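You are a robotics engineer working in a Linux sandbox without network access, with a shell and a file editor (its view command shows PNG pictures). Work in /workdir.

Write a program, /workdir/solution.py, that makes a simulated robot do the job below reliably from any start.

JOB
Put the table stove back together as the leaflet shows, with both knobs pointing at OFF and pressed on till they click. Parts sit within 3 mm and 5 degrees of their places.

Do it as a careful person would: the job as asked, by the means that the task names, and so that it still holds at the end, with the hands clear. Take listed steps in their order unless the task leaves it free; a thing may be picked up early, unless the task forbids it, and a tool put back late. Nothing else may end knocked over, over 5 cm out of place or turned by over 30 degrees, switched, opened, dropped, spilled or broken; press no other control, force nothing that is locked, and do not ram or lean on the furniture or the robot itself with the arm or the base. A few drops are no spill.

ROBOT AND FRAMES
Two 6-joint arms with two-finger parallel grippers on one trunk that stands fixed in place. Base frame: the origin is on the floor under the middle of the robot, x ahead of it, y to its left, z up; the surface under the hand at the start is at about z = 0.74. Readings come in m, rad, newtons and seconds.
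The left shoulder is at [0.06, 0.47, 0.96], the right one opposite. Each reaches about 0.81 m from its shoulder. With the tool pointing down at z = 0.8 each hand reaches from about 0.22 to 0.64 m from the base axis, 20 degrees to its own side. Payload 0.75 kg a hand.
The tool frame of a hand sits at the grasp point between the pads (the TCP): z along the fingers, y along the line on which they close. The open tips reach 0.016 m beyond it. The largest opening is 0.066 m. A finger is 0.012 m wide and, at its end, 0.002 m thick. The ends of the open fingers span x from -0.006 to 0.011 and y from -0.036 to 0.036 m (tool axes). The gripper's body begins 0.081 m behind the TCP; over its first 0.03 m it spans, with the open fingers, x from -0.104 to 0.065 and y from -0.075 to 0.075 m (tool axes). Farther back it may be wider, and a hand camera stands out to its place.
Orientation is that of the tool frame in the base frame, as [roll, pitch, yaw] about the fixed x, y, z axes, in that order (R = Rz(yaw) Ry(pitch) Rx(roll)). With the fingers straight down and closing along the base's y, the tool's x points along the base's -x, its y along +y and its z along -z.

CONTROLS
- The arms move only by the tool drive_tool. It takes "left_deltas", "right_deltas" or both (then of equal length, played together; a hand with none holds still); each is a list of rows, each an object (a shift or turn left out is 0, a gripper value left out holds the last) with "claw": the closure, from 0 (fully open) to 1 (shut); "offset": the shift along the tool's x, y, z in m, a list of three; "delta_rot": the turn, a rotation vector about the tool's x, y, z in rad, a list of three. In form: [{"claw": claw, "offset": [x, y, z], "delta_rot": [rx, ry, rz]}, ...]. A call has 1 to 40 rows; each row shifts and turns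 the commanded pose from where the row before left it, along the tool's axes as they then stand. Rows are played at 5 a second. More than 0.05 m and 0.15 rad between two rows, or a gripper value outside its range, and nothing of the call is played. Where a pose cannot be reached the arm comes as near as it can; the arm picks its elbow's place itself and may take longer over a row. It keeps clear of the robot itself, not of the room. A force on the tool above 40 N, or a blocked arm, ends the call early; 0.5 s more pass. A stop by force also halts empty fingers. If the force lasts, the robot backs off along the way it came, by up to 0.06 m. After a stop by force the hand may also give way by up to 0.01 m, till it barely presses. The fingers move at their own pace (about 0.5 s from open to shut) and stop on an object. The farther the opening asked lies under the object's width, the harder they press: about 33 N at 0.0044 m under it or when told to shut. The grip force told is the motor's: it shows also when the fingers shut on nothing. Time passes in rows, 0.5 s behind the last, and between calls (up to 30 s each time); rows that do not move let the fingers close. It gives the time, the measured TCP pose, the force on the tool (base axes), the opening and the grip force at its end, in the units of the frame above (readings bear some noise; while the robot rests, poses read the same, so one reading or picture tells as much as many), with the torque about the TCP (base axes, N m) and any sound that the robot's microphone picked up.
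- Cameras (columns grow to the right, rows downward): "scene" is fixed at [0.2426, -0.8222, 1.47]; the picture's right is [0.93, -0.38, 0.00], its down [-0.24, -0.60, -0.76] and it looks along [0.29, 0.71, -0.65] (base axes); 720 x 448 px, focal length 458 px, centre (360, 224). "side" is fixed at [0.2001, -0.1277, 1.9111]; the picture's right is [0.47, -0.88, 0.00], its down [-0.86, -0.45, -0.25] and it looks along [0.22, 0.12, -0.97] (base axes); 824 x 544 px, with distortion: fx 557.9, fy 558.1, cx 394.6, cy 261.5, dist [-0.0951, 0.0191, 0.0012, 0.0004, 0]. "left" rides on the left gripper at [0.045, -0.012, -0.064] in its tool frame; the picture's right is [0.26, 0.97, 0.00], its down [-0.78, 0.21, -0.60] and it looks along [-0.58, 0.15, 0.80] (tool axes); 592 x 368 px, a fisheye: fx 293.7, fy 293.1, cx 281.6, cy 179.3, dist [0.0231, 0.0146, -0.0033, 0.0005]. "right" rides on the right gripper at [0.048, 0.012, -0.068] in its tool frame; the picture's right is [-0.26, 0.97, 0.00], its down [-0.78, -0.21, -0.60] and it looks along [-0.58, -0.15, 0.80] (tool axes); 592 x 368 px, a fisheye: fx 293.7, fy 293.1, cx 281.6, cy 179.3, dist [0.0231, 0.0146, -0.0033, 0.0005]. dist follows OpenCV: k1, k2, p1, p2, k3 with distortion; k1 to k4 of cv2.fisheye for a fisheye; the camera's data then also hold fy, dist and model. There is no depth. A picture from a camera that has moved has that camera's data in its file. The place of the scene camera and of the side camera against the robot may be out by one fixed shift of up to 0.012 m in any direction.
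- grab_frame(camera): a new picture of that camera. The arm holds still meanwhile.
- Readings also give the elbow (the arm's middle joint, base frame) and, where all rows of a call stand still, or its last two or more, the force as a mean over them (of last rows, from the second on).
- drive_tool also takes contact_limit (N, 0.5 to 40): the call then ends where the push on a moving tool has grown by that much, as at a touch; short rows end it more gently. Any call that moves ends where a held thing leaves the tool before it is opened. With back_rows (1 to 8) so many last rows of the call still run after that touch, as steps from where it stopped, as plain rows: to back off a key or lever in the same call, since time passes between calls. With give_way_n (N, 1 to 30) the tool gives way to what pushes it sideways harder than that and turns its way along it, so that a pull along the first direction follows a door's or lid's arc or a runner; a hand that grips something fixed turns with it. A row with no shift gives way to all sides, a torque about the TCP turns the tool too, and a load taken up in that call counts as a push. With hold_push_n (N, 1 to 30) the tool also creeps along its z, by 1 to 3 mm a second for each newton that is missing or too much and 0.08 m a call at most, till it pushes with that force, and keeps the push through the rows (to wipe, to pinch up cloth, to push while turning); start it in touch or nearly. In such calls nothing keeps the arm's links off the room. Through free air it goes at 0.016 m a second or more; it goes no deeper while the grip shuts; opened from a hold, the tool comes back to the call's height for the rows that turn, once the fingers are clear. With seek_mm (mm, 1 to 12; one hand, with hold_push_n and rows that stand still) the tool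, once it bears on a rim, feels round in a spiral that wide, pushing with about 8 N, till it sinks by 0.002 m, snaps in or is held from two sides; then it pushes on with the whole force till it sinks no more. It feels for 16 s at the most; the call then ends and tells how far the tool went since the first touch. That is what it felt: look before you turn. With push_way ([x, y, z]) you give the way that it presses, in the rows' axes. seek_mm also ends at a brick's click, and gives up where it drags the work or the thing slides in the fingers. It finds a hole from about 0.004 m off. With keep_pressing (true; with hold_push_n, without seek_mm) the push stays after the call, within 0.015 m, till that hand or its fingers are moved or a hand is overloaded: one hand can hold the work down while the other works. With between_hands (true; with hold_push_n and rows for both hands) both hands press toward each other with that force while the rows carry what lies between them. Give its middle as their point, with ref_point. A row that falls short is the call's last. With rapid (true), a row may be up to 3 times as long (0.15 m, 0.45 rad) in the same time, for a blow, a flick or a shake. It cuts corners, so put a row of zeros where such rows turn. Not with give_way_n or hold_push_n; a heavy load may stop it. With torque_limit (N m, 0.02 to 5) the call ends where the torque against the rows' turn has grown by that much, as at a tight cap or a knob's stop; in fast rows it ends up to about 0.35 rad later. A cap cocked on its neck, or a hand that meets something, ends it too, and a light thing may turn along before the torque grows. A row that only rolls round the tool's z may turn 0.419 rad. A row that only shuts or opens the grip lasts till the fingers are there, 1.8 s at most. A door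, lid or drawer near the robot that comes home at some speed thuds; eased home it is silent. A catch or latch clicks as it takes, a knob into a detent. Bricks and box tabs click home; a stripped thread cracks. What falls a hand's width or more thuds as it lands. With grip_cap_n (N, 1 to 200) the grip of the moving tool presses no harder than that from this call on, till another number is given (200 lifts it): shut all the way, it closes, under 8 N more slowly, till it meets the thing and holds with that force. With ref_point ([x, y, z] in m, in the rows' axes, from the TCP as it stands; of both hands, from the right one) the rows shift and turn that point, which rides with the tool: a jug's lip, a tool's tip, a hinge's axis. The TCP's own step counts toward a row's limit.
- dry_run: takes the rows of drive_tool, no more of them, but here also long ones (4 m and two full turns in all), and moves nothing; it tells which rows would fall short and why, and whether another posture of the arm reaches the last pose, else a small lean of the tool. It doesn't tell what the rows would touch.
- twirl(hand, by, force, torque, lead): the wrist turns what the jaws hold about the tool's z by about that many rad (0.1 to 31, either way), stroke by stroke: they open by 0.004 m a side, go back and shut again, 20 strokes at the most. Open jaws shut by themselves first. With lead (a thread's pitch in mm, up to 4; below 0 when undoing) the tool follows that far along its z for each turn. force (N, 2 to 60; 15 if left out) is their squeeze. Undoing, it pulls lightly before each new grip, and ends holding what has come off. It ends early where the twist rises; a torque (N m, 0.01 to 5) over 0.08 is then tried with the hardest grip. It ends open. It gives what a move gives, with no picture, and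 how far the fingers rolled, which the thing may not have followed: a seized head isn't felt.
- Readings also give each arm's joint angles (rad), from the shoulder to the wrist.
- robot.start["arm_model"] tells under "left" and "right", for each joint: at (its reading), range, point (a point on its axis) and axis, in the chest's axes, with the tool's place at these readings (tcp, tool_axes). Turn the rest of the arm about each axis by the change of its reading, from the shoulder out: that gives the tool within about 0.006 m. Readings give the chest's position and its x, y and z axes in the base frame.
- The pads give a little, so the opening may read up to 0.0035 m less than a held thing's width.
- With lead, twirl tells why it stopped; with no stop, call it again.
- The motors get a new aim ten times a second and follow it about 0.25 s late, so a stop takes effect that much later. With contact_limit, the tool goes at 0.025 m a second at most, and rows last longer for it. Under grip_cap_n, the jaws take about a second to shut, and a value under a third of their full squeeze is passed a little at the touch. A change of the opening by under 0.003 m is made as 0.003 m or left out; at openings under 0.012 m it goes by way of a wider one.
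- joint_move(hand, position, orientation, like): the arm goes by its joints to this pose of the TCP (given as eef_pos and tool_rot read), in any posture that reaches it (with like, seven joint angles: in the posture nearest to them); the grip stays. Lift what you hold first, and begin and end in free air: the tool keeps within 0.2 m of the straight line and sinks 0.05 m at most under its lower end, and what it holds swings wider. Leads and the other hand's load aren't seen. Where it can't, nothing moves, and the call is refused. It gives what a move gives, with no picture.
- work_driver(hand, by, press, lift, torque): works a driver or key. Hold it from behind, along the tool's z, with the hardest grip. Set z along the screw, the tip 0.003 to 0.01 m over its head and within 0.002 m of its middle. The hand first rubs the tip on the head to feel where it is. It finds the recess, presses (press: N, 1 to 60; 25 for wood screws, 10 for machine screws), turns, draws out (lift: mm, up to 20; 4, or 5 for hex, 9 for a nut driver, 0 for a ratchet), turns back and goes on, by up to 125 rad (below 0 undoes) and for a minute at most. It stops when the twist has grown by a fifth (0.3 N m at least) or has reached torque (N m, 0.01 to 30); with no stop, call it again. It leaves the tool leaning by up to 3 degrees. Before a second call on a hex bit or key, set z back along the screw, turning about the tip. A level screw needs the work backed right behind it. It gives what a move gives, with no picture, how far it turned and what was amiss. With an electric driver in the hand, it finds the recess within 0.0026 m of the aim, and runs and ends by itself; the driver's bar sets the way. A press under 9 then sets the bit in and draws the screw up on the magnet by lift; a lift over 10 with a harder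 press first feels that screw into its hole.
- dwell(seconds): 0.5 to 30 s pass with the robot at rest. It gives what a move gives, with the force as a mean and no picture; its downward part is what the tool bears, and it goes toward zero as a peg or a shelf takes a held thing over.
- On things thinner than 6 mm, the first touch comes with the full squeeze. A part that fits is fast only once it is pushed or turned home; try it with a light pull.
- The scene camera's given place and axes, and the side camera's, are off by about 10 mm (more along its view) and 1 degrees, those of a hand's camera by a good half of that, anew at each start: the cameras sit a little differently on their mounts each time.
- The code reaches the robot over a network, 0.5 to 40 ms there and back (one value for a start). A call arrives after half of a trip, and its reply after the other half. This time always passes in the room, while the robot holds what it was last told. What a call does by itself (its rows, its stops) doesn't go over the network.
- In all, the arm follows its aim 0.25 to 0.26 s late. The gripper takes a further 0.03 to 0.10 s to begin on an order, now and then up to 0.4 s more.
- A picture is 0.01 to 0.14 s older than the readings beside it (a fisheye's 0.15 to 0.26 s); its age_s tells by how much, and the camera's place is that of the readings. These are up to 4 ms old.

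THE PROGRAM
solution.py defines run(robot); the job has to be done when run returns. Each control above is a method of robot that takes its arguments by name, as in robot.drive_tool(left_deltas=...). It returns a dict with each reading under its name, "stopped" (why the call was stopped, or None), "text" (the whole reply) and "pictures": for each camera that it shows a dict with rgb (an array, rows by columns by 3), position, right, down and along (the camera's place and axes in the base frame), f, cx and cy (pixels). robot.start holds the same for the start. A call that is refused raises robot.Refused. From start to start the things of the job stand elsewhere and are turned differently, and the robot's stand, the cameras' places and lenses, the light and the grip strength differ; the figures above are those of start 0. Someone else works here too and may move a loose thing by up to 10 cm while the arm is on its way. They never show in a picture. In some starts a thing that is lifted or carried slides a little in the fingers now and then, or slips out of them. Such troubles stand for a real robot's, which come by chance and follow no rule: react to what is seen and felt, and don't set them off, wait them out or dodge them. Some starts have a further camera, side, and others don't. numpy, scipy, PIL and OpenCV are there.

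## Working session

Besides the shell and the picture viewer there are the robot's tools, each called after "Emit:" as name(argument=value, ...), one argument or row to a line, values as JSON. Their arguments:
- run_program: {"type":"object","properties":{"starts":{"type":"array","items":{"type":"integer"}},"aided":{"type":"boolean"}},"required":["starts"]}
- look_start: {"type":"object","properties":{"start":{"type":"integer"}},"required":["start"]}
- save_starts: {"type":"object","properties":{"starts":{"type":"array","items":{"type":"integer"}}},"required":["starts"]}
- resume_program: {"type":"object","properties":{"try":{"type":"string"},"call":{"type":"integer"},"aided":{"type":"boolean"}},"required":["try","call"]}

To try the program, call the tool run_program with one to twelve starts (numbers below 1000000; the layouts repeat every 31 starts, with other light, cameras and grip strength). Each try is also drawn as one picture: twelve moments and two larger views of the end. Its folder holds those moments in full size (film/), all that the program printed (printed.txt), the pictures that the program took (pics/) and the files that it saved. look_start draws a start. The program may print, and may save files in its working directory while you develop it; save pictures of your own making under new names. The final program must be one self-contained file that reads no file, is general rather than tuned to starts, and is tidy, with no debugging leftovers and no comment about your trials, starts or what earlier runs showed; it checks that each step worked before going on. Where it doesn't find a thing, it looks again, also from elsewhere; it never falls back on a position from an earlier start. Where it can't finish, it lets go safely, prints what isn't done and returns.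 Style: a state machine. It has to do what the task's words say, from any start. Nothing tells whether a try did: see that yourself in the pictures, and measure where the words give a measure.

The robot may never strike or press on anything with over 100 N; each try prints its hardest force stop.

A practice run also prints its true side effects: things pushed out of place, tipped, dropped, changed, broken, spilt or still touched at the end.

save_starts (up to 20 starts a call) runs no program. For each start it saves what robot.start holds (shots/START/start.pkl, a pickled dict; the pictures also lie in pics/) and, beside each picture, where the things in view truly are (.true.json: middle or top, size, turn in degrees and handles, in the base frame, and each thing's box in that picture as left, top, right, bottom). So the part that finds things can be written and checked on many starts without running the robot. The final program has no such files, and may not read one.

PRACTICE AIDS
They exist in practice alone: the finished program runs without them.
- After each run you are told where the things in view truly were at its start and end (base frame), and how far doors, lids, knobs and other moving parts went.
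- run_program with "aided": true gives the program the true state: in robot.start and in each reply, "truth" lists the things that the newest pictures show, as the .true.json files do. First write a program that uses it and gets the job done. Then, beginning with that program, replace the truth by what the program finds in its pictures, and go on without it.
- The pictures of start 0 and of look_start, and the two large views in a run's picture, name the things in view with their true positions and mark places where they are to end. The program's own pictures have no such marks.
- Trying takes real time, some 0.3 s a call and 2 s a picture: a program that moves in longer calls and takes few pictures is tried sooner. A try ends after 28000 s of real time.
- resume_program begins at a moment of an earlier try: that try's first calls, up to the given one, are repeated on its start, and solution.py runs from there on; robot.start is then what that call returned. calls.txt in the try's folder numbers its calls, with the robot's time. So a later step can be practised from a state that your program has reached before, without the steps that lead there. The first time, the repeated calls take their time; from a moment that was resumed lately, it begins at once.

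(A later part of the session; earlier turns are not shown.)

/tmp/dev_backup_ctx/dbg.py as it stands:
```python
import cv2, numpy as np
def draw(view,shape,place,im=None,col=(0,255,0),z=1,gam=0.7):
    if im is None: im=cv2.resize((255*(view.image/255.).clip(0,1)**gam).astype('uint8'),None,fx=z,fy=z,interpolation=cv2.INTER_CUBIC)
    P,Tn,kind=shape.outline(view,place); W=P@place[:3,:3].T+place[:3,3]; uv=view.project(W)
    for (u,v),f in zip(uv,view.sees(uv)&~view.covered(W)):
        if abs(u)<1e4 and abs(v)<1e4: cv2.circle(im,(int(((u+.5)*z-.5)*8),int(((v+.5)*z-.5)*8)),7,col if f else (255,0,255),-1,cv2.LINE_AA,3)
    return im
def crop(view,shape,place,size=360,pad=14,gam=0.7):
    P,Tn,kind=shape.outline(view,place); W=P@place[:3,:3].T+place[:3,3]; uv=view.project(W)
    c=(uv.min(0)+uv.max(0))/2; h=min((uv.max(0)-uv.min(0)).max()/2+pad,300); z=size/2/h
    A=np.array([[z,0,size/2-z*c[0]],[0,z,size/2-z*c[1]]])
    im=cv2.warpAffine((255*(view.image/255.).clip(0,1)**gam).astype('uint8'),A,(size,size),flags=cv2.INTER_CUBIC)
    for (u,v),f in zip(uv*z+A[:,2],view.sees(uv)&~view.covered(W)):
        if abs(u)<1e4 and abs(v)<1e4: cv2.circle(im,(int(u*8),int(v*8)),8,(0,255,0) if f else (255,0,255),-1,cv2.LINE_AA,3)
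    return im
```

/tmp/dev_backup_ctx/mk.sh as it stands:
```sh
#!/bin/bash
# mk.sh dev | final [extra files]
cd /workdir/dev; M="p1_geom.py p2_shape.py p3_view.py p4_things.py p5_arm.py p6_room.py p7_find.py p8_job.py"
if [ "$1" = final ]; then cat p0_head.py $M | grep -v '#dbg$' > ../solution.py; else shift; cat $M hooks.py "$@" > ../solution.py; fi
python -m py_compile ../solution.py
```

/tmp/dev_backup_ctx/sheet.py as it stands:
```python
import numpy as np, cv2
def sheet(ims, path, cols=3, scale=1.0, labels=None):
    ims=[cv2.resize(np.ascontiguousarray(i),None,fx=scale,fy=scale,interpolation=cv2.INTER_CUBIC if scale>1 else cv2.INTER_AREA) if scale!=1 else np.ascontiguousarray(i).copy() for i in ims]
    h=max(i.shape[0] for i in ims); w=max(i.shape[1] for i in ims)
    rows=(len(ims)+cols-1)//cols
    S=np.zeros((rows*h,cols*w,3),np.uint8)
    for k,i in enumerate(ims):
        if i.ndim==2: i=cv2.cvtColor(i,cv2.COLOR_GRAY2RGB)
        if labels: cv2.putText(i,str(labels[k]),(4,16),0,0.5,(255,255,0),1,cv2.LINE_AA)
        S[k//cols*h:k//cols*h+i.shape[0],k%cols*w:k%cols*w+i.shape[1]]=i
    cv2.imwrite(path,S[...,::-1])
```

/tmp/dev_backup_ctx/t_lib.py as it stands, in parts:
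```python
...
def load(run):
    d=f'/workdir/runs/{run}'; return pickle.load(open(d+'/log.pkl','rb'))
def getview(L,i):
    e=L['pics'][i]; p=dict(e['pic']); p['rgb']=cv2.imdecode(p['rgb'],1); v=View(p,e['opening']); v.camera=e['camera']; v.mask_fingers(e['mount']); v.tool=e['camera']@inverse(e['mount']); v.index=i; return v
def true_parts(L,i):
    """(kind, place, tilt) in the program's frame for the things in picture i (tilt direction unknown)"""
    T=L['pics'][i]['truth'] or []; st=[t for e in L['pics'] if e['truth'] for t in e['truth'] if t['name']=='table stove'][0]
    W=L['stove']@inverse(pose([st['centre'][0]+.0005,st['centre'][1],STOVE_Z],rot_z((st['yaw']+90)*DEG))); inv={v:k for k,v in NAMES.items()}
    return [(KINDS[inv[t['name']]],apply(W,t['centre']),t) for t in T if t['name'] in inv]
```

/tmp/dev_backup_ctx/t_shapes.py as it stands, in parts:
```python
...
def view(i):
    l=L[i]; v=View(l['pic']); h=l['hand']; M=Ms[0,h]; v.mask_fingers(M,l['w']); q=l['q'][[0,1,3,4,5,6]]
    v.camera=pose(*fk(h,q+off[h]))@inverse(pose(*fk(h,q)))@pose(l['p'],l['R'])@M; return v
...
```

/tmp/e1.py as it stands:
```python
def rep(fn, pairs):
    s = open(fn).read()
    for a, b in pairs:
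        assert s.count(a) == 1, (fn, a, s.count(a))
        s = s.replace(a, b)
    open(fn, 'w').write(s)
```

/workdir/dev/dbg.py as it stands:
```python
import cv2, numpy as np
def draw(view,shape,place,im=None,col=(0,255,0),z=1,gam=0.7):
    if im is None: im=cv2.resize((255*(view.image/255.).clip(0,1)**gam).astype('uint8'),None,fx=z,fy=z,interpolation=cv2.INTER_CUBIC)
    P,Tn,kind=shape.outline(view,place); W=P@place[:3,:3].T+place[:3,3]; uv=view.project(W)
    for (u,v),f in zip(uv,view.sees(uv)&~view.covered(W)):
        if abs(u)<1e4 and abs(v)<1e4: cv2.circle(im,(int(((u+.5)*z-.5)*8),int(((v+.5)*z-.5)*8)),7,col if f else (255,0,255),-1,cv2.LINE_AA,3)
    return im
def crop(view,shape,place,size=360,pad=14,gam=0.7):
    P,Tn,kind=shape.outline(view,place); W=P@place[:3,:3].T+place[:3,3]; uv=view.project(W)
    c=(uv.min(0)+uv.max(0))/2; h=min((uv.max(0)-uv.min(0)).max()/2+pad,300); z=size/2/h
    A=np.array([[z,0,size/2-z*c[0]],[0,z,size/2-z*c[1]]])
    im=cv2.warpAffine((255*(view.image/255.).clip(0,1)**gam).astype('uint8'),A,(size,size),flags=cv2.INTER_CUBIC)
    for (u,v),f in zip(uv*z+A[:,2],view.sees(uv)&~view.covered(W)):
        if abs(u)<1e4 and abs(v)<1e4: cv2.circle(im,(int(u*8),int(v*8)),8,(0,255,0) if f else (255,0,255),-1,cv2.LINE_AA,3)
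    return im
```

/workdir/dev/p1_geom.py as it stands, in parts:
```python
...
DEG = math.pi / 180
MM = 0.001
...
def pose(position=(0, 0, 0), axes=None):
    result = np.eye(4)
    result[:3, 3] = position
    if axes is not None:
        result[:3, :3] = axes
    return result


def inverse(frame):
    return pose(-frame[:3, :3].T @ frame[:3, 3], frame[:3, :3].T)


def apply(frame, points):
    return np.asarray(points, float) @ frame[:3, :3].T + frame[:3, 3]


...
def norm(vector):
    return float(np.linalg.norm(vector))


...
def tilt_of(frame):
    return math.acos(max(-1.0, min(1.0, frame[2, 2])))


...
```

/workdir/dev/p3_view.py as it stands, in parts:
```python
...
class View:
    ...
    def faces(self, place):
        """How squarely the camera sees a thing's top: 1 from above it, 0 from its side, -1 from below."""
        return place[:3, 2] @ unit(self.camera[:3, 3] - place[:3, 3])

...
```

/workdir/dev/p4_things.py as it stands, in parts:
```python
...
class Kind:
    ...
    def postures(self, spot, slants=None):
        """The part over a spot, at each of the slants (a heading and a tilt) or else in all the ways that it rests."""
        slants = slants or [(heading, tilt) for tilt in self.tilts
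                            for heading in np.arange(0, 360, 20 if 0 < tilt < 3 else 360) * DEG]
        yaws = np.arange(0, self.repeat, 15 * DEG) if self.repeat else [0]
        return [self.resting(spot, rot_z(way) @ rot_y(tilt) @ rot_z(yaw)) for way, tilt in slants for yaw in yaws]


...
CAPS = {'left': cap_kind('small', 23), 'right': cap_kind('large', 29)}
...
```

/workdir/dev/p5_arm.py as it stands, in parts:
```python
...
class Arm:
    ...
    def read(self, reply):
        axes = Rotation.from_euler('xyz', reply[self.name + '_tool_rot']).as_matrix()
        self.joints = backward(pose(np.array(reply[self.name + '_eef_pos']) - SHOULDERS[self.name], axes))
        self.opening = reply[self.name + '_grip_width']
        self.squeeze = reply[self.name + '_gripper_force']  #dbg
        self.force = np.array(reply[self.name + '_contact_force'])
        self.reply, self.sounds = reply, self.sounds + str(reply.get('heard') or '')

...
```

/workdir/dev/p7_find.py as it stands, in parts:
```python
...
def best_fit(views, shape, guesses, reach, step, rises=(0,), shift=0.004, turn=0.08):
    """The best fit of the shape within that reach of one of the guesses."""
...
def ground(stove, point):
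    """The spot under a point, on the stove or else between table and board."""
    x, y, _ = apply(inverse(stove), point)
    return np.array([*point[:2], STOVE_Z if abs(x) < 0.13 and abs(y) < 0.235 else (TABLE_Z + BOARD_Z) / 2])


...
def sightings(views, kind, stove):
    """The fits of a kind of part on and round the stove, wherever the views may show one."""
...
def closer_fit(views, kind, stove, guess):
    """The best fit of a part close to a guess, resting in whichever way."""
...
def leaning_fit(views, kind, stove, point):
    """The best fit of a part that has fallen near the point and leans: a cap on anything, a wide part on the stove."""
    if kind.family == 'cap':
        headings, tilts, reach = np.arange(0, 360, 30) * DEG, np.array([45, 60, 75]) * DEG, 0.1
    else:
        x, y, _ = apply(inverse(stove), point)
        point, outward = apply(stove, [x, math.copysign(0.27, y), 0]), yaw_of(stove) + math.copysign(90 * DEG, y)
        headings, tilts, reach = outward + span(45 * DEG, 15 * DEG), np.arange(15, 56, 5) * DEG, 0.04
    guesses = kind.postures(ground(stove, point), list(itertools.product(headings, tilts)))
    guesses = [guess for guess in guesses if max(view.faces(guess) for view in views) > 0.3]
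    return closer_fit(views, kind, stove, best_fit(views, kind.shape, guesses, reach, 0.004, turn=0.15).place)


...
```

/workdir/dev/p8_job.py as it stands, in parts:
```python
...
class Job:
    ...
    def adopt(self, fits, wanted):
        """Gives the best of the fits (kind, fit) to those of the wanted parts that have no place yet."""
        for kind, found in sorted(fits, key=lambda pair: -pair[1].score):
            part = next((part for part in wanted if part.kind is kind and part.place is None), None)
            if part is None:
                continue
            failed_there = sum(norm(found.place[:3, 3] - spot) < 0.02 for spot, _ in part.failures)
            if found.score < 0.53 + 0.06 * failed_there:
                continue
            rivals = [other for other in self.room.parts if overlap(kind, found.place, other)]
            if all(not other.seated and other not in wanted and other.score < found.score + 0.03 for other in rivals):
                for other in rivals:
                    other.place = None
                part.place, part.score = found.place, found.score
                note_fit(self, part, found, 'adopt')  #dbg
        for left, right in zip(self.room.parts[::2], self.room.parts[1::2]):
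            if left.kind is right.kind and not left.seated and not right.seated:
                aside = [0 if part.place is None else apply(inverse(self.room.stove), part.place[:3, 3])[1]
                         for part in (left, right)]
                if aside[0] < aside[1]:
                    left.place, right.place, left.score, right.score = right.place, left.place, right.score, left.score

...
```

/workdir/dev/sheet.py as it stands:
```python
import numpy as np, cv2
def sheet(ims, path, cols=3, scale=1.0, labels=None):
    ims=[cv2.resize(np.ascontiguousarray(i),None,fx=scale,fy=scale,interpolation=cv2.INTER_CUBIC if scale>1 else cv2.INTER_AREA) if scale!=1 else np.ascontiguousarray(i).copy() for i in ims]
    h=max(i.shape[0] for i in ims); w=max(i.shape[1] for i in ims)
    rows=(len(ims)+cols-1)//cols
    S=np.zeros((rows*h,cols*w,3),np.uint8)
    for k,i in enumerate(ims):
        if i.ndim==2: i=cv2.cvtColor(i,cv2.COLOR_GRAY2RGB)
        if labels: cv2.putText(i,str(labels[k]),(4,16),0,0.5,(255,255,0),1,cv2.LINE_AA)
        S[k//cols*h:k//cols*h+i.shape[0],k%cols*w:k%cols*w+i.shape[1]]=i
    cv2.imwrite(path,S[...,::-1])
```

```bash
cd /workdir/dev; cat t_edge4.py; echo ------; cat t_edge5.py; echo ------; cat t_lib.py; echo -----; cat x8.py; echo ----; cat t_k14.py; echo; cat /tmp/e1.py; ls ../runs | tail -20
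```

```text
from t_lib import *
def note(*a,**k): print(*a)
import t_lib; t_lib.note=note
L=load('042_start13'); kind=CAPS['left']
stove=L['pics'][44]['stove']; point=apply(stove,[-0.2055,0.0953,-0.02])
for pair in ((43,44),(45,46),(44,45),(51,52),(54,55),(84,85),(63,64)):
    views=[getview(L,i) for i in pair]
    print(pair,'sight',[(round(float(f.score),2),apply(inverse(stove)@f.place,kind.middle)*1000,round(tilt_of(f.place)/DEG)) for f in sightings(views,kind,stove)])
    if pair[0]>50: continue
    t=time.time(); f=leaning_fit(views,kind,stove,point)
    print(f'     fallen {f.score:.2f} {f.quality:.2f}',apply(inverse(stove)@f.place,kind.middle)*1000,f.place[:3,2]*10,time.time()-t, [tilt_of(side_up(v,kind,f.place))/DEG for v in views])
arms=[FakeArm('left'),FakeArm('right')]
for s in (13,10,28,26,17):
  for side in ('left','right'):
    r=true_room(s); kind=CAPS[side]; part=[p for p in r.parts if p.kind is kind][0]; y=apply(inverse(r.stove),part.place[:3,3])[1]
    for p in r.parts[:4]: p.place=p.seat(r.stove); p.seated=True
    o=f'{s} {side}'
    for tilt in (-45,-58,-75,135,122,105):
        P=kind.resting(np.array([0,y,-0.068]),rot_y(tilt*DEG)); P[0,3]+=-0.13-apply(P,kind.hull)[:,0].max(); part.place=r.stove@P
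        pl=r.plan(arms,part)
        o+=' | NO' if pl is None else f' | {pl.cost:.1f} {pl.arm.name[0]} {lean_of(pl.start@pl.take):.0f}>{lean_of(pl.goal@pl.give):.0f} t{tilt_of(pl.goal)/DEG:.0f}'
    print(o)
------
from t_lib import *
import t_lib; t_lib.note=lambda *a,**k:None
ims=[]
for run,side,n0 in (('043_start8','left',48),('043_start5','right',62),('043_start3','left',48),('043_start5','left',41)):
  L=load(run); kind=CAPS[side]; stove=L['pics'][n0]['stove']; c,t=[(c,t) for k,c,t in true_parts(L,n0) if k is kind][0]
  print(run,apply(inverse(stove),c)*1000,t['tilt'])
  for pair in ((n0,),(n0+1,n0+2),(n0+2,n0+3),(n0+3,n0+4)):
    views=[getview(L,i) for i in pair]
    F=sightings(views,kind,stove)+[leaning_fit(views,kind,stove,c-[.04,0,0])]
    f=closer_fit(views,kind,stove,pose(c-kind.middle))
    print(pair,[(round(float(f.score),2),round(norm(apply(f.place,kind.middle)-c)*1000),round(tilt_of(f.place)/DEG)) for f in F],f'near truth {f.score:.2f} {f.quality:.2f}',(apply(f.place,kind.middle)-c)*1000,round(tilt_of(f.place)/DEG))
    if len(pair)==1 or pair[0]==n0+1:
        for v in views: ims.append(crop(v,kind.shape,f.place,300,12))
cv2.imwrite('/tmp/a.png',np.vstack([np.hstack(ims[i:i+3]) for i in range(0,len(ims),3)])[...,::-1])
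------
import sys,pickle,time,os
for f in ('p1_geom','p2_shape','p3_view','p4_things','p5_arm','p6_room','p7_find'): exec(open(f'/workdir/dev/{f}.py').read())
sys.path.insert(0,'/workdir'); sys.path.insert(0,'/workdir/dev'); os.chdir('/workdir')
from summ2 import truth
from sheet import sheet
from dbg import draw,crop
np.set_printoptions(suppress=True,precision=1,linewidth=170)
NAMES={'drip bowl':'drip bowl','small burner':'small burner','large burner':'large burner','small cap':'small burner cap','large cap':'large burner cap','pan support':'pan support','knob':'stove knob'}
def survey(s):
    d=pickle.load(open(f'runs/011_start{s}/survey.pkl','rb')); views=[]
    for n in ('left','right'):
        a=Arm.__new__(Arm); a.name=n; e,a.mount,a.told_mount=d['arms'][n]; a.set_errors(e)
        for p,o in d['raw'][n][6:]: a.opening=o; views.append(a.view_of({'pictures':{n:p}}))
    return views,d['stove']
class FakeArm(Arm):
    def __init__(s,n,e=None):
        s.name=n; s.set_errors(np.zeros(17) if e is None else e); s.home=pose([0.3,SHOULDERS[n][1],1.03],tool_axes(0)); s.joints=s.joints_for(s.home); s.opening=.066
def true_place(t,kind,way=None):
    yaw=(t['yaw']+90)*DEG; ax=rot_z(yaw)
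    if t['tilt']: ax=rot_z(yaw if way is None else way)@rot_y(t['tilt']*DEG)@(rot_z(yaw-way) if way is not None else np.eye(3))
    return pose(np.array(t['centre'])-ax@kind.middle,ax)
def true_room(s,way=None):
    T=truth(s); r=Room(); st=[t for t in T if t['name']=='table stove'][0]; r.stove=pose([*st['centre'][:2],STOVE_Z],rot_z((st['yaw']+90)*DEG))
    for p in r.parts:
        t=max((t for t in T if t['name']==NAMES[p.kind.name]),key=lambda t:t['centre'][1]*(1 if p.side=='left' else -1)); p.place=true_place(t,p.kind,way)
    return r
def lean_of(T): return math.acos(-T[2,2])/DEG
import glob
KINDS={k.name:k for k in (BOWL,*BURNERS.values(),*CAPS.values(),SUPPORT,KNOB)}
def load(run):
    d=f'/workdir/runs/{run}'; return pickle.load(open(d+'/log.pkl','rb'))
def getview(L,i):
    e=L['pics'][i]; p=dict(e['pic']); p['rgb']=cv2.imdecode(p['rgb'],1); v=View(p,e['opening']); v.camera=e['camera']; v.mask_fingers(e['mount']); v.tool=e['camera']@inverse(e['mount']); v.index=i; return v
def true_parts(L,i):
    """(kind, place, tilt) in the program's frame for the things in picture i (tilt direction unknown)"""
    T=L['pics'][i]['truth'] or []; st=[t for e in L['pics'] if e['truth'] for t in e['truth'] if t['name']=='table stove'][0]
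    W=L['stove']@inverse(pose([st['centre'][0]+.0005,st['centre'][1],STOVE_Z],rot_z((st['yaw']+90)*DEG))); inv={v:k for k,v in NAMES.items()}
    return [(KINDS[inv[t['name']]],apply(W,t['centre']),t) for t in T if t['name'] in inv]
-----

# test: lean both caps on the stove's wall first (left or right one spigot outward)
STAGE = {}; HOME = {}
_goals, _spigot, _let_go, _choose, _withdraw = Room.goals, side_up, Job.let_go, Job.choose, Job.withdraw
def stage(part):
    if part not in STAGE:
        n = int(abs(JOB[0].room.stove[0, 3]) * 1e6)
        STAGE[part] = (n + (part.side == 'left')) % 2; HOME[part] = apply(part.place, part.kind.middle), 48 + n % 25
    return STAGE[part]
def goals(room, part):
    k = part.kind
    if k.family == 'cap' and stage(part) == 1 and not 38 * DEG < tilt_of(part.place) < 150 * DEG:
        y = apply(inverse(room.stove), HOME[part][0])[1]; t = HOME[part][1]
        P = k.resting(np.array([0, y, -0.067]), rot_y((-t if tilt_of(part.place) < 1.5 else 180 - t) * DEG)); P[0, 3] += -0.132 - apply(P, k.hull)[:, 0].max()
        return [(room.stove @ P @ ALL_TURNS, 0, False)]
    return _goals(room, part)
Room.goals = goals
def side_up(view, kind, place):
    if kind.family == 'cap' and stage(JOB[0].part) == 0 and tilt_of(place) < 1.5: return place @ CAP_OVER
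    return _spigot(view, kind, place)
def let_go(self):
    p = self.part
    if p.kind.family == 'cap':
        if STAGE[p] < 2: p.tries = 1
        STAGE[p] += 1
    return _let_go(self)
Job.let_go = let_go
def withdraw(self):
    r = _withdraw(self); p = self.part
    if p.kind.family == 'cap' and STAGE[p] == 2: p.place, p.last_seen = None, HOME[p][0]; note('  LEANED')
    return r
Job.withdraw = withdraw
def choose(self):
    for p in self.room.parts[:2]: p.centred = True
    if all(p.seated for p in self.room.parts[:6]): return None
    return _choose(self)
Job.choose = choose
----
from t_lib import *
R=[]
for d in sorted(glob.glob('/workdir/runs/03[12]_*')+glob.glob('/workdir/runs/041_*')):
    L=load(d.split('/')[-1]); n0=[int(l.split()[1][1:]) for l in L['lines'] if ' survey ' in l][0]; n1=[int(l.split()[1][1:]) for l in L['lines'] if ' choose ' in l][0]
    views=[getview(L,i) for i in range(n0+1,n1+1)]; stove=L['pics'][n1]['stove']
    T=[c for i in range(n0+1,n1+1) for k,c,t in true_parts(L,i) if k is KNOB]
    F=sightings(views,KNOB,stove); ok={}; bad=[0]
    for f in F:
        c=apply(f.place,KNOB.middle)
        if min(norm(c-t) for t in T)<.008: ok[apply(inverse(stove),c)[1]>np.mean([apply(inverse(stove),t)[1] for t in T])]=f.score
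        else: bad.append(f.score)
    R.append((min(ok.values()) if len(ok)==2 else 0,max(bad))); print(d[-12:],f'{R[-1][0]:.2f} false {R[-1][1]:.2f}',flush=True)
print(np.percentile(np.array(R)*100,[0,10,50,90,100],axis=0).T)

def rep(fn, pairs):
    s = open(fn).read()
    for a, b in pairs:
        assert s.count(a) == 1, (fn, a, s.count(a))
        s = s.replace(a, b)
    open(fn, 'w').write(s)
041_start15
041_start16
041_start17
041_start18
042_start10
042_start12
042_start13
042_start14
042_start17
042_start19
042_start25
042_start26
042_start28
042_start32
042_start43
042_start44
043_start13
043_start3
043_start5
043_start8
```

```bash
cd /workdir/dev; cat hooks.py; cat n.sh; ./n.sh '043_*8' | tail -80
```

```text
import pickle, time
np.set_printoptions(suppress=True, precision=1, linewidth=200)
LOG = dict(lines=[], pics=[], keeps=[]); JOB = []
NAMES = {'small cap': 'small burner cap', 'large cap': 'large burner cap', 'knob': 'stove knob'}
def note(*a, quiet=False):
    t = JOB[0].arms[0].reply['time'] if JOB else 0
    if JOB: t = max(x.reply['time'] for x in JOB[0].arms)
    LOG['lines'].append(f'{t:5.0f} p{len(LOG["pics"])-1} ' + ' '.join(str(x) for x in a))
def keep(view, kind, place, tag):
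    LOG['keeps'].append(dict(pic=view.index, kind=getattr(kind, 'name', 'stove'), place=place, tag=tag, camera=view.camera))
def note_fit(job, part, found, tag):
    c = apply(inverse(job.room.stove) @ found.place, part.kind.middle) * 1000
    o = f'  {tag} {part} s{found.score:.2f} q{found.quality:.2f}/{found.met} at {c} tilt {tilt_of(found.place)/DEG:.0f}'
    if part.place is not None and tag != 'adopt': o += f' moved {(apply(found.place, part.kind.middle) - apply(part.place, part.kind.middle))*1000}'
    note(o); LOG['keeps'].append(dict(pic=len(LOG['pics'])-1, kind=part.kind.name, place=found.place, tag=tag))
def true_of(job, view, kind, near):
    T = LOG['pics'][view.index]['truth']
    if not T: return ''
    st = [t for t in T if t['name'] == 'table stove']
    if st: LOG['true_stove'] = pose([*st[0]['centre'][:2], STOVE_Z], rot_z((st[0]['yaw'] + 90) * DEG))
    if 'true_stove' not in LOG: return ''
    S = LOG['true_stove']; c = apply(inverse(job.room.stove) @ near, kind.middle)
    ts = [t for t in T if t['name'] == NAMES.get(kind.name, kind.name)]
    if not ts: return ' TRUE none'
    t = min(ts, key=lambda t: norm(apply(inverse(S), t['centre']) - c))
    return f" TRUE {(apply(inverse(S), t['centre']) - c) * 1000} tilt {t['tilt']} yaw {wrap((t['yaw'] + 90) * DEG - yaw_of(S)) / DEG:.0f} z {(t['foot_top_z'][0] - STOVE_Z) * 1000:.0f}"
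def note_after(job, view, found):
    k = job.part.kind; g = job.plan.goal; S = inverse(job.room.stove)
    off = (apply(S @ found.place, k.height * UP) - apply(S @ (job.part.seat(job.room.stove) if job.plan.final else g), k.height * UP)) * 1000
    note(f'  after q{found.quality:.2f}/{found.met} {off} tilt {tilt_of(found.place)/DEG:.1f} yaw {yaw_of(S @ found.place)/DEG:.1f}' + true_of(job, view, k, job.part.seat(job.room.stove) if job.plan.final else g))
    keep(view, k, found.place, 'after')
_view_of = Arm.view_of
def view_of(self, reply):
    v = _view_of(self, reply); v.index = len(LOG['pics'])
    p = dict(reply['pictures'][self.name]); p['rgb'] = cv2.imencode('.png', p['rgb'])[1]
    LOG['pics'].append(dict(pic=p, arm=self.name, opening=self.opening, camera=v.camera, mount=self.mount, joints=v.joints, stove=JOB[0].room.stove if JOB else None, truth=reply.get('truth')))
    return v
Arm.view_of = view_of
_read = Arm.read
def read(self, reply):
    _read(self, reply)
    if reply.get('stopped') or reply.get('heard'): note('  !!', self.name, reply.get('stopped'), reply.get('heard'))
Arm.read = read
def run(robot):
    job = Job(robot); JOB.append(job); t0 = time.process_time()
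    try:
        job.run()
    finally:
        LOG['stove'] = job.room.stove; LOG['arms'] = {a.name: (a.errors, a.mount, a.told_mount) for a in job.arms}
        LOG['parts'] = [(str(p), p.place, p.seated, p.tries) for p in job.room.parts]
        open('notes.txt', 'w').write('\n'.join(LOG['lines']) + '\n'); pickle.dump(LOG, open('log.pkl', 'wb'))
        print('tries', [p.tries for p in job.room.parts], f'cpu {time.process_time()-t0:.0f}')
#!/bin/bash
# n.sh run [pattern]
for r in /workdir/runs/$1; do echo "== $r"; grep -v -E '   stove (left|right)|^ *[0-9]+ p[0-9-]+ (choose|approach|carry|let_go|withdraw|set_down|lay_bowl|press|survey|calibrate) |adopt' $r/notes.txt | awk '!(/  plan / && prev==$4$5$6){print} /  plan /{prev=$4$5$6}' | sed -E 's/^ *[0-9]+ //; s/ +/ /g; s/\[ /[/g; s/ \]/]/g' | grep -E "${2:-.}"; done
p22 take left drip bowl
p22 closed 13.1 33 [-0.5 0.9 0.1]
p23 load w 6.0 q0.58/43 [-0.6 2.6 3.2 41.7 39.8] TRUE [0.1 -3.1 3.7] tilt 26 yaw -17 z -20
p24 load w 6.0 q0.55/41 [-1.9 -1.2 0.2 -11.2 -15.5] TRUE [-1.6 -0.9 1.1] tilt 17 yaw -105 z 12
p24 stove q1.00/10 [0.2 -0.4 0.2]
p24 end miss [-0.8 1.8 -0.3] w 6.9 far [1. 0.2 0.]
p24 release F [0.1 1.6 4.2] [-1.1 1.2 -1.3] [9.7 -8.7 -1.]
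p25 stove q0.93/130 [0.3 -0.3 0.9]
p25 after q0.82/102 [-0. 0.3 0.3] tilt 0.0 yaw -80.0 TRUE [0.8 -0.4 -0.7] tilt 0 yaw -106 z -17
p25 plan right cost 0.16 lean 25>35 final True
p26 pre right drip bowl s0.78 q0.89/96 at [-199.2 -377. -50.9] tilt 0 moved [0.7 0.5 0.1]
p26 take right drip bowl
p26 closed 11.3 33 [-0.3 -0.3 -0.3]
p27 load w 5.1 q0.79/66 [0. -1.8 1.1 -4. -5.8] TRUE [1.4 -0.4 -0.6] tilt 27 yaw -19 z -29
p28 load w 5.1 q0.72/60 [-0.4 -0.3 -1.1 9. 1.8] TRUE [0.6 0.4 -0.3] tilt 18 yaw 33 z 8
p28 stove q0.94/16 [0.9 0.5 -0.7]
p28 end miss [0.4 -0.2 0.4] w 6.4 far [1. -0.2 0.]
p28 release F [-0.7 -2.9 4.] [-2.2 -3.3 5.5] [9.6 8.1 -1.4]
p29 stove q0.92/90 [0.1 0.5 1.]
p29 after q0.83/109 [1.1 -0.7 0.1] tilt 0.2 yaw -100.0 TRUE [1.8 -0.6 -0.7] tilt 0 yaw 35 z -17
p29 plan left cost 0.36 lean 20>20 final True
p30 pre left small burner s0.64 q0.77/55 at [-226.8 177. -42.3] tilt 1 moved [1.5 -1.1 -1.9]
p30 take left small burner
p30 closed 44.2 32 [-0.4 -0.2 -0.7]
p31 load w 44.2 q0.80/49 [0.1 0.3 1.5 1.8 10.7] TRUE [0.3 0.7 2.] tilt 0 yaw 79 z -15
p32 load w 44.2 q0.87/53 [-1.8 -0.2 0.2 -3.5 2.] TRUE [0.7 -0.8 -0.7] tilt 0 yaw 139 z 18
p32 stove q0.94/15 [0. 0.3 0.4]
p32 down [-0.6 0.9 0.6] (2.6,1.6,28.1)F-0 (-0.4,-0.6,23.5)F-1 (-1.1,0.4,16.5)F-0 (-0.1,-0.5,13.0)F2 (0.1,-0.4,10.4)F3 (0.4,-0.3,5.6)F2 (-0.8,0.1,0.6)F2
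p32 rest [-0.8 0.1 0.6]
p33 stove q0.90/19 [-0.7 0.3 0.5]
p33 after q0.88/59 [-0. -0. -0.2] tilt 0.4 yaw -30.0 TRUE [0.8 -0.4 -0.5] tilt 0 yaw 138 z -23
p33 plan right cost 0.37 lean 37>20 final True
p34 pre right large burner s0.73 q0.90/60 at [-183.9 -239.7 -44.3] tilt 58 moved [-1.3 0.8 -1.2]
p34 take right large burner
p34 closed 57.3 33 [-0.8 -0. -0.2]
p35 load w 57.3 q0.81/44 [-0.8 -0.8 0.4 2.2 0.2] TRUE [2. 0.7 0.1] tilt 56 yaw 94 z -34
p36 load w 57.3 q0.91/49 [-0.8 1. 0.1 0.9 3.6] TRUE [0. 0.9 -0.6] tilt 0 yaw -150 z 19
p36 stove q0.92/11 [-0.4 -0.1 0.5]
p36 down [2. 1.4 1.9] (0.3,0.4,23.7)F-2 (-0.0,-0.5,20.6)F-3 (0.3,-0.3,19.4)F1 (0.2,-0.4,14.1)F2 (0.2,-0.4,10.7)F2 (0.7,0.8,5.8)F3 (0.4,-0.4,2.6)F2 (1.0,-0.2,0.2)F4
p36 rest [1. -0.2 0.2]
p37 stove q0.91/21 [-0.7 0.1 0.7]
p37 after q0.87/55 [1.3 -0.7 -0.2] tilt 0.4 yaw 30.0 TRUE [0.8 -0.6 -0.5] tilt 0 yaw -150 z -23
p37 plan left cost 0.32 lean 20>20 final True
p38 pre left small cap s0.77 q0.93/67 at [-187.2 98.2 -55.2] tilt 1 moved [0.7 -0.3 -1.2]
p38 plan left cost 2.26 lean 45>63 final False
p39 pre left small cap s0.67 q0.87/45 at [-187.1 98.4 -48.7] tilt 179 moved [0.1 0.1 0.]
p39 plan left cost 2.07 lean 45>63 final False
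p39 take left small cap
p39 closed 44.6 33 [0.6 -0.8 0.3]
p40 load w 44.6 q1.00/38 [0.3 0. -0.3 -2.2 7.4] TRUE [1. -0.8 -4.2] tilt 1 yaw 17 z -14
p41 load w 44.6 q0.92/35 [0.1 1.6 -1.5 -2.5 -1.4] TRUE [6.7 2.5 0.3] tilt 107 yaw 177 z 26
p41 stove q0.90/26 [-0.3 -1. 0.7]
p41 down [-0.4 -0.1 -0.3] (0.7,0.6,0.3)F2
p41 rest [0.1 -0.7 0.1]
p42 spigot 0.21
p42 stove q0.91/30 [0.2 -1.1 0.3]
p42 after q0.15/8 [-7.9 -5.8 -3.1] tilt 71.2 yaw -170.4 TRUE [-17. -1. -15.] tilt 180 yaw 147 z 0
p42 find left small cap
p44 plan left cost 0.79 lean 20>35 final False
p45 pre left small cap s0.60 q0.72/52 at [-90.2 169.6 1.9] tilt 0 moved [-0.2 0.4 0.5]
p45 spigot 5.58
p45 plan left cost 0.75 lean 20>35 final False
p45 take left small cap
p45 closed 44.4 33 [-0.4 0.1 -0.3]
p46 load w 44.4 q0.97/39 [-2.2 -0.1 -0.2 0.9 -1.7] TRUE [0.7 -0.5 -0.8] tilt 179 yaw 146 z 46
p47 load w 44.4 q0.95/38 [-0.5 2.2 -0.5 1.7 2.9] TRUE [0.9 1.4 -0.3] tilt 126 yaw 4 z -25
p47 stove q0.91/50 [-0.1 -1.7 0.8]
p47 down [-0.2 0.3 -1.1] (0.1,-0.5,3.6)F12 (0.2,-0.9,3.2)F18
p47 rest [0.2 -0.9 3.2]
p48 stove q0.83/10 [-0.3 -0. -0.2]
p48 after q0.58/30 [-3. 0.6 -0.9] tilt 123.5 yaw -179.8 TRUE [7.9 -1.5 -11.9] tilt 164 yaw 12 z -71
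p48 LEANED
p48 find left small cap
p64 find left small cap
p80 find left small cap
p96 find left small cap
p112 find left small cap
p128 find left small cap
p144 find left small cap
p160 finish left small cap
```

```bash
cd /workdir/dev; export OMP_NUM_THREADS=1; python t_edge5.py
```

```text
043_start8 [-143.5   97.   -56. ] 164
(48,) [(0.52, 6, 18), (0.55, 199, 7), (0.44, 81, 31)] near truth 0.51 0.61 [-1.5 -2.  -5.1] 18
(49, 50) [(0.25, 88, 57)] near truth 0.52 0.59 [-0.4 -0.3 -5.8] 14
(50, 51) [(0.25, 90, 28)] near truth 0.58 0.63 [-0.3 -0.4 -6. ] 15
(51, 52) [(0.32, 83, 73)] near truth 0.46 0.54 [-3.4 -1.  -2.5] 17
043_start5 [-149.5  -90.   -54. ] 163
(62,) [(0.4, 2, 19), (0.42, 35, 62)] near truth 0.46 0.62 [-0.1  0.4 -1.9] 19
(63, 64) [(0.49, 5, 15), (0.29, 80, 73)] near truth 0.49 0.54 [-1.9 -0.3 -4.8] 15
(64, 65) [(0.5, 5, 16), (0.48, 5, 16), (0.19, 114, 41)] near truth 0.50 0.55 [-1.9 -0.1 -5. ] 17
(65, 66) [(0.48, 6, 16), (0.51, 5, 16), (0.29, 63, 17)] near truth 0.53 0.60 [-2.   0.1 -4.5] 16
043_start3 [-145.5  137.   -56. ] 163
(48,) [(0.5, 5, 17), (0.4, 217, 25), (0.42, 97, 75)] near truth 0.49 0.61 [-1.7 -1.  -5.4] 13
(49, 50) [(0.47, 4, 12), (0.48, 4, 10)] near truth 0.48 0.61 [-0.2  0.2 -3.5] 10
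(50, 51) [(0.42, 187, 23), (0.32, 121, 28)] near truth 0.47 0.56 [-2.5  0.5 -3.2] 14
(51, 52) [(0.38, 188, 28), (0.36, 115, 75)] near truth 0.60 0.67 [-3.1  0.5 -2.7] 15
043_start5 [-145.5  127.   -57. ] 26
(41,) [(0.67, 2, 24), (0.55, 220, 6), (0.61, 119, 60)] near truth 0.67 0.81 [-0.4 -1.1 -1.2] 24
(42, 43) [(0.54, 15, 33)] near truth 0.54 0.62 [-0.4  1.6  1. ] 24
(43, 44) [(0.56, 217, 16), (0.29, 110, 36)] near truth 0.58 0.66 [1.9 0.4 4. ] 33
(44, 45) [(0.56, 217, 16), (0.43, 174, 25), (0.38, 106, 75)] near truth 0.56 0.66 [-1.5  0.5  1.5] 25
```

View /tmp/a.png

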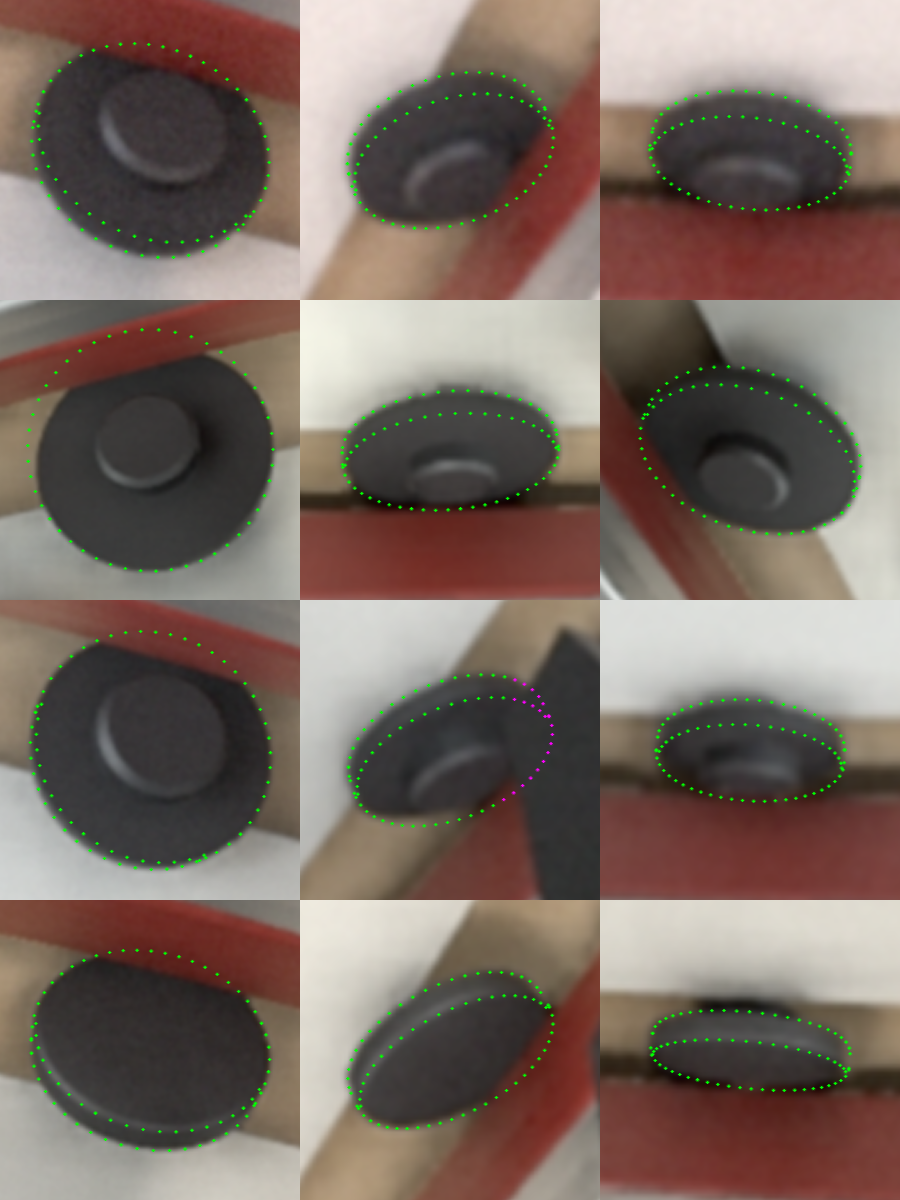

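```bash
cd /workdir/dev; export OMP_NUM_THREADS=1; cat > t_edge6.py <<'E'
from t_lib import *
import t_lib; t_lib.note=lambda *a,**k:None
class StoveBody:
    @staticmethod
    def hides(points, eye, foreign):
        corners = np.array([(-130, -235, -56), (130, 235, 0)]) * MM
        enter, leave = np.sort((corners[:, None] - points) / (eye - points + 1e-12), 0)
        return (points[:, 2] < -0.03) & (np.maximum(enter.max(1), 0) < leave.min(1))
def lf(views,kind,stove,point,tilts,rises):
    headings=np.arange(0, 360, 30) * DEG
    guesses = kind.postures(ground(stove, point), list(itertools.product(headings, np.array(tilts)*DEG)))
    guesses = [guess for guess in guesses if max(view.faces(guess) for view in views) > 0.3]
    return closer_fit(views, kind, stove, best_fit(views, kind.shape, guesses, 0.1, 0.004, rises, turn=0.15).place)
for run,side,n0,dx in (('043_start8','left',48,-.04),('043_start5','right',62,-.04),('043_start3','left',48,-.04),('043_start5','left',41,-.04),('042_start13','left',42,-.06)):
  L=load(run); kind=CAPS[side]; stove=L['pics'][n0]['stove']
  c,t=[(c,t) for i in (n0+2,n0+1,n0) for k,c,t in true_parts(L,i) if k is kind][0]
  print(run,apply(inverse(stove),c)*1000,t['tilt'])
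  for pair in ((n0+1,n0+2),(n0+2,n0+3),(n0+3,n0+4)):
   for cover in (0,1):
    views=[getview(L,i) for i in pair]
    if cover:
        for v in views: v.covers=[(StoveBody,stove)]
    F=sightings(views,kind,stove)
    fm=lambda f:(round(float(f.score),2),round(norm(apply(f.place,kind.middle)-c)*1000),round(tilt_of(f.place)/DEG))
    o=f'{pair} c{cover} {[fm(f) for f in F]}'
    if pair[0]==n0+1:
        t0=time.time(); o+=f' lean {fm(lf(views,kind,stove,c+[dx,0,0],(15,45,60,75),(0,)))} {fm(lf(views,kind,stove,c+[dx,0,0],(15,30,45,60,75),(-0.004,)))} {time.time()-t0:.0f}s'
    f=closer_fit(views,kind,stove,pose(c-kind.middle))
    print(o,'near',fm(f),flush=True)
E
python t_edge6.py
```

```text
043_start8 [-143.5   97.   -56. ] 164
(49, 50) c0 [] lean (0.51, 6, 14) (0.49, 6, 14) 5s near (0.52, 6, 14)
(49, 50) c1 [] lean (0.53, 7, 16) (0.52, 7, 16) 6s near (0.51, 7, 17)
(50, 51) c0 [] near (0.58, 6, 15)
(50, 51) c1 [] near (0.54, 7, 17)
(51, 52) c0 [] near (0.46, 4, 17)
(51, 52) c1 [] near (0.39, 11, 18)
043_start5 [-149.5  -90.   -54. ] 163
(63, 64) c0 [(0.49, 5, 15)] lean (0.48, 5, 15) (0.48, 5, 15) 6s near (0.49, 5, 15)
(63, 64) c1 [(0.51, 6, 17)] lean (0.51, 6, 17) (0.52, 6, 17) 6s near (0.52, 6, 17)
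(64, 65) c0 [(0.5, 5, 16), (0.48, 5, 16)] near (0.5, 5, 17)
(64, 65) c1 [(0.54, 6, 17), (0.54, 6, 17)] near (0.54, 6, 17)
(65, 66) c0 [(0.48, 6, 16), (0.51, 5, 16)] near (0.53, 5, 16)
(65, 66) c1 [(0.48, 6, 16)] near (0.5, 5, 16)
043_start3 [-145.5  137.   -56. ] 163
(49, 50) c0 [(0.47, 4, 12)] lean (0.58, 6, 18) (0.55, 6, 18) 6s near (0.48, 4, 10)
(49, 50) c1 [(0.62, 5, 17)] lean (0.61, 6, 17) (0.61, 6, 17) 6s near (0.6, 5, 16)
(50, 51) c0 [(0.42, 187, 23)] near (0.47, 4, 14)
(50, 51) c1 [(0.42, 187, 23)] near (0.49, 5, 19)
(51, 52) c0 [(0.38, 188, 28)] near (0.6, 4, 15)
(51, 52) c1 [(0.38, 188, 28)] near (0.58, 5, 17)
043_start5 [-145.5  127.   -57. ] 26
(42, 43) c0 [] lean (0.54, 15, 33) (0.54, 2, 24) 6s near (0.54, 2, 24)
(42, 43) c1 [] lean (0.6, 1, 27) (0.61, 1, 27) 6s near (0.6, 1, 27)
(43, 44) c0 [(0.56, 217, 16)] near (0.58, 4, 33)
(43, 44) c1 [(0.56, 217, 16)] near (0.55, 5, 31)
(44, 45) c0 [(0.56, 217, 16), (0.43, 174, 25)] near (0.56, 2, 25)
(44, 45) c1 [(0.56, 217, 16), (0.43, 174, 25)] near (0.57, 1, 27)
042_start13 [-147.5  123.   -46. ] 122
(43, 44) c0 [] lean (0.69, 5, 58) (0.7, 5, 58) 7s near (0.71, 5, 56)
(43, 44) c1 [] lean (0.69, 5, 58) (0.71, 5, 58) 7s near (0.71, 5, 56)
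(44, 45) c0 [] near (0.61, 2, 39)
(44, 45) c1 [] near (0.61, 2, 39)
(45, 46) c0 [(0.43, 209, 26)] near (0.56, 5, 29)
(45, 46) c1 [(0.43, 209, 26)] near (0.49, 5, 28)
```

```bash
cd /workdir/dev; export OMP_NUM_THREADS=1; python - <<'E'
exec(open('/tmp/e1.py').read())
rep('p7_find.py',[("np.array([45, 60, 75]) * DEG, 0.1","np.array([15, 45, 60, 75]) * DEG, 0.1")])
rep('p8_job.py',[("if found.score < 0.53 + 0.06 * failed_there:","if found.score < 0.53 + 0.06 * failed_there - 0.015 * part.tries:")])
E
./mk.sh dev x8.py
```

```text
(no output)
```

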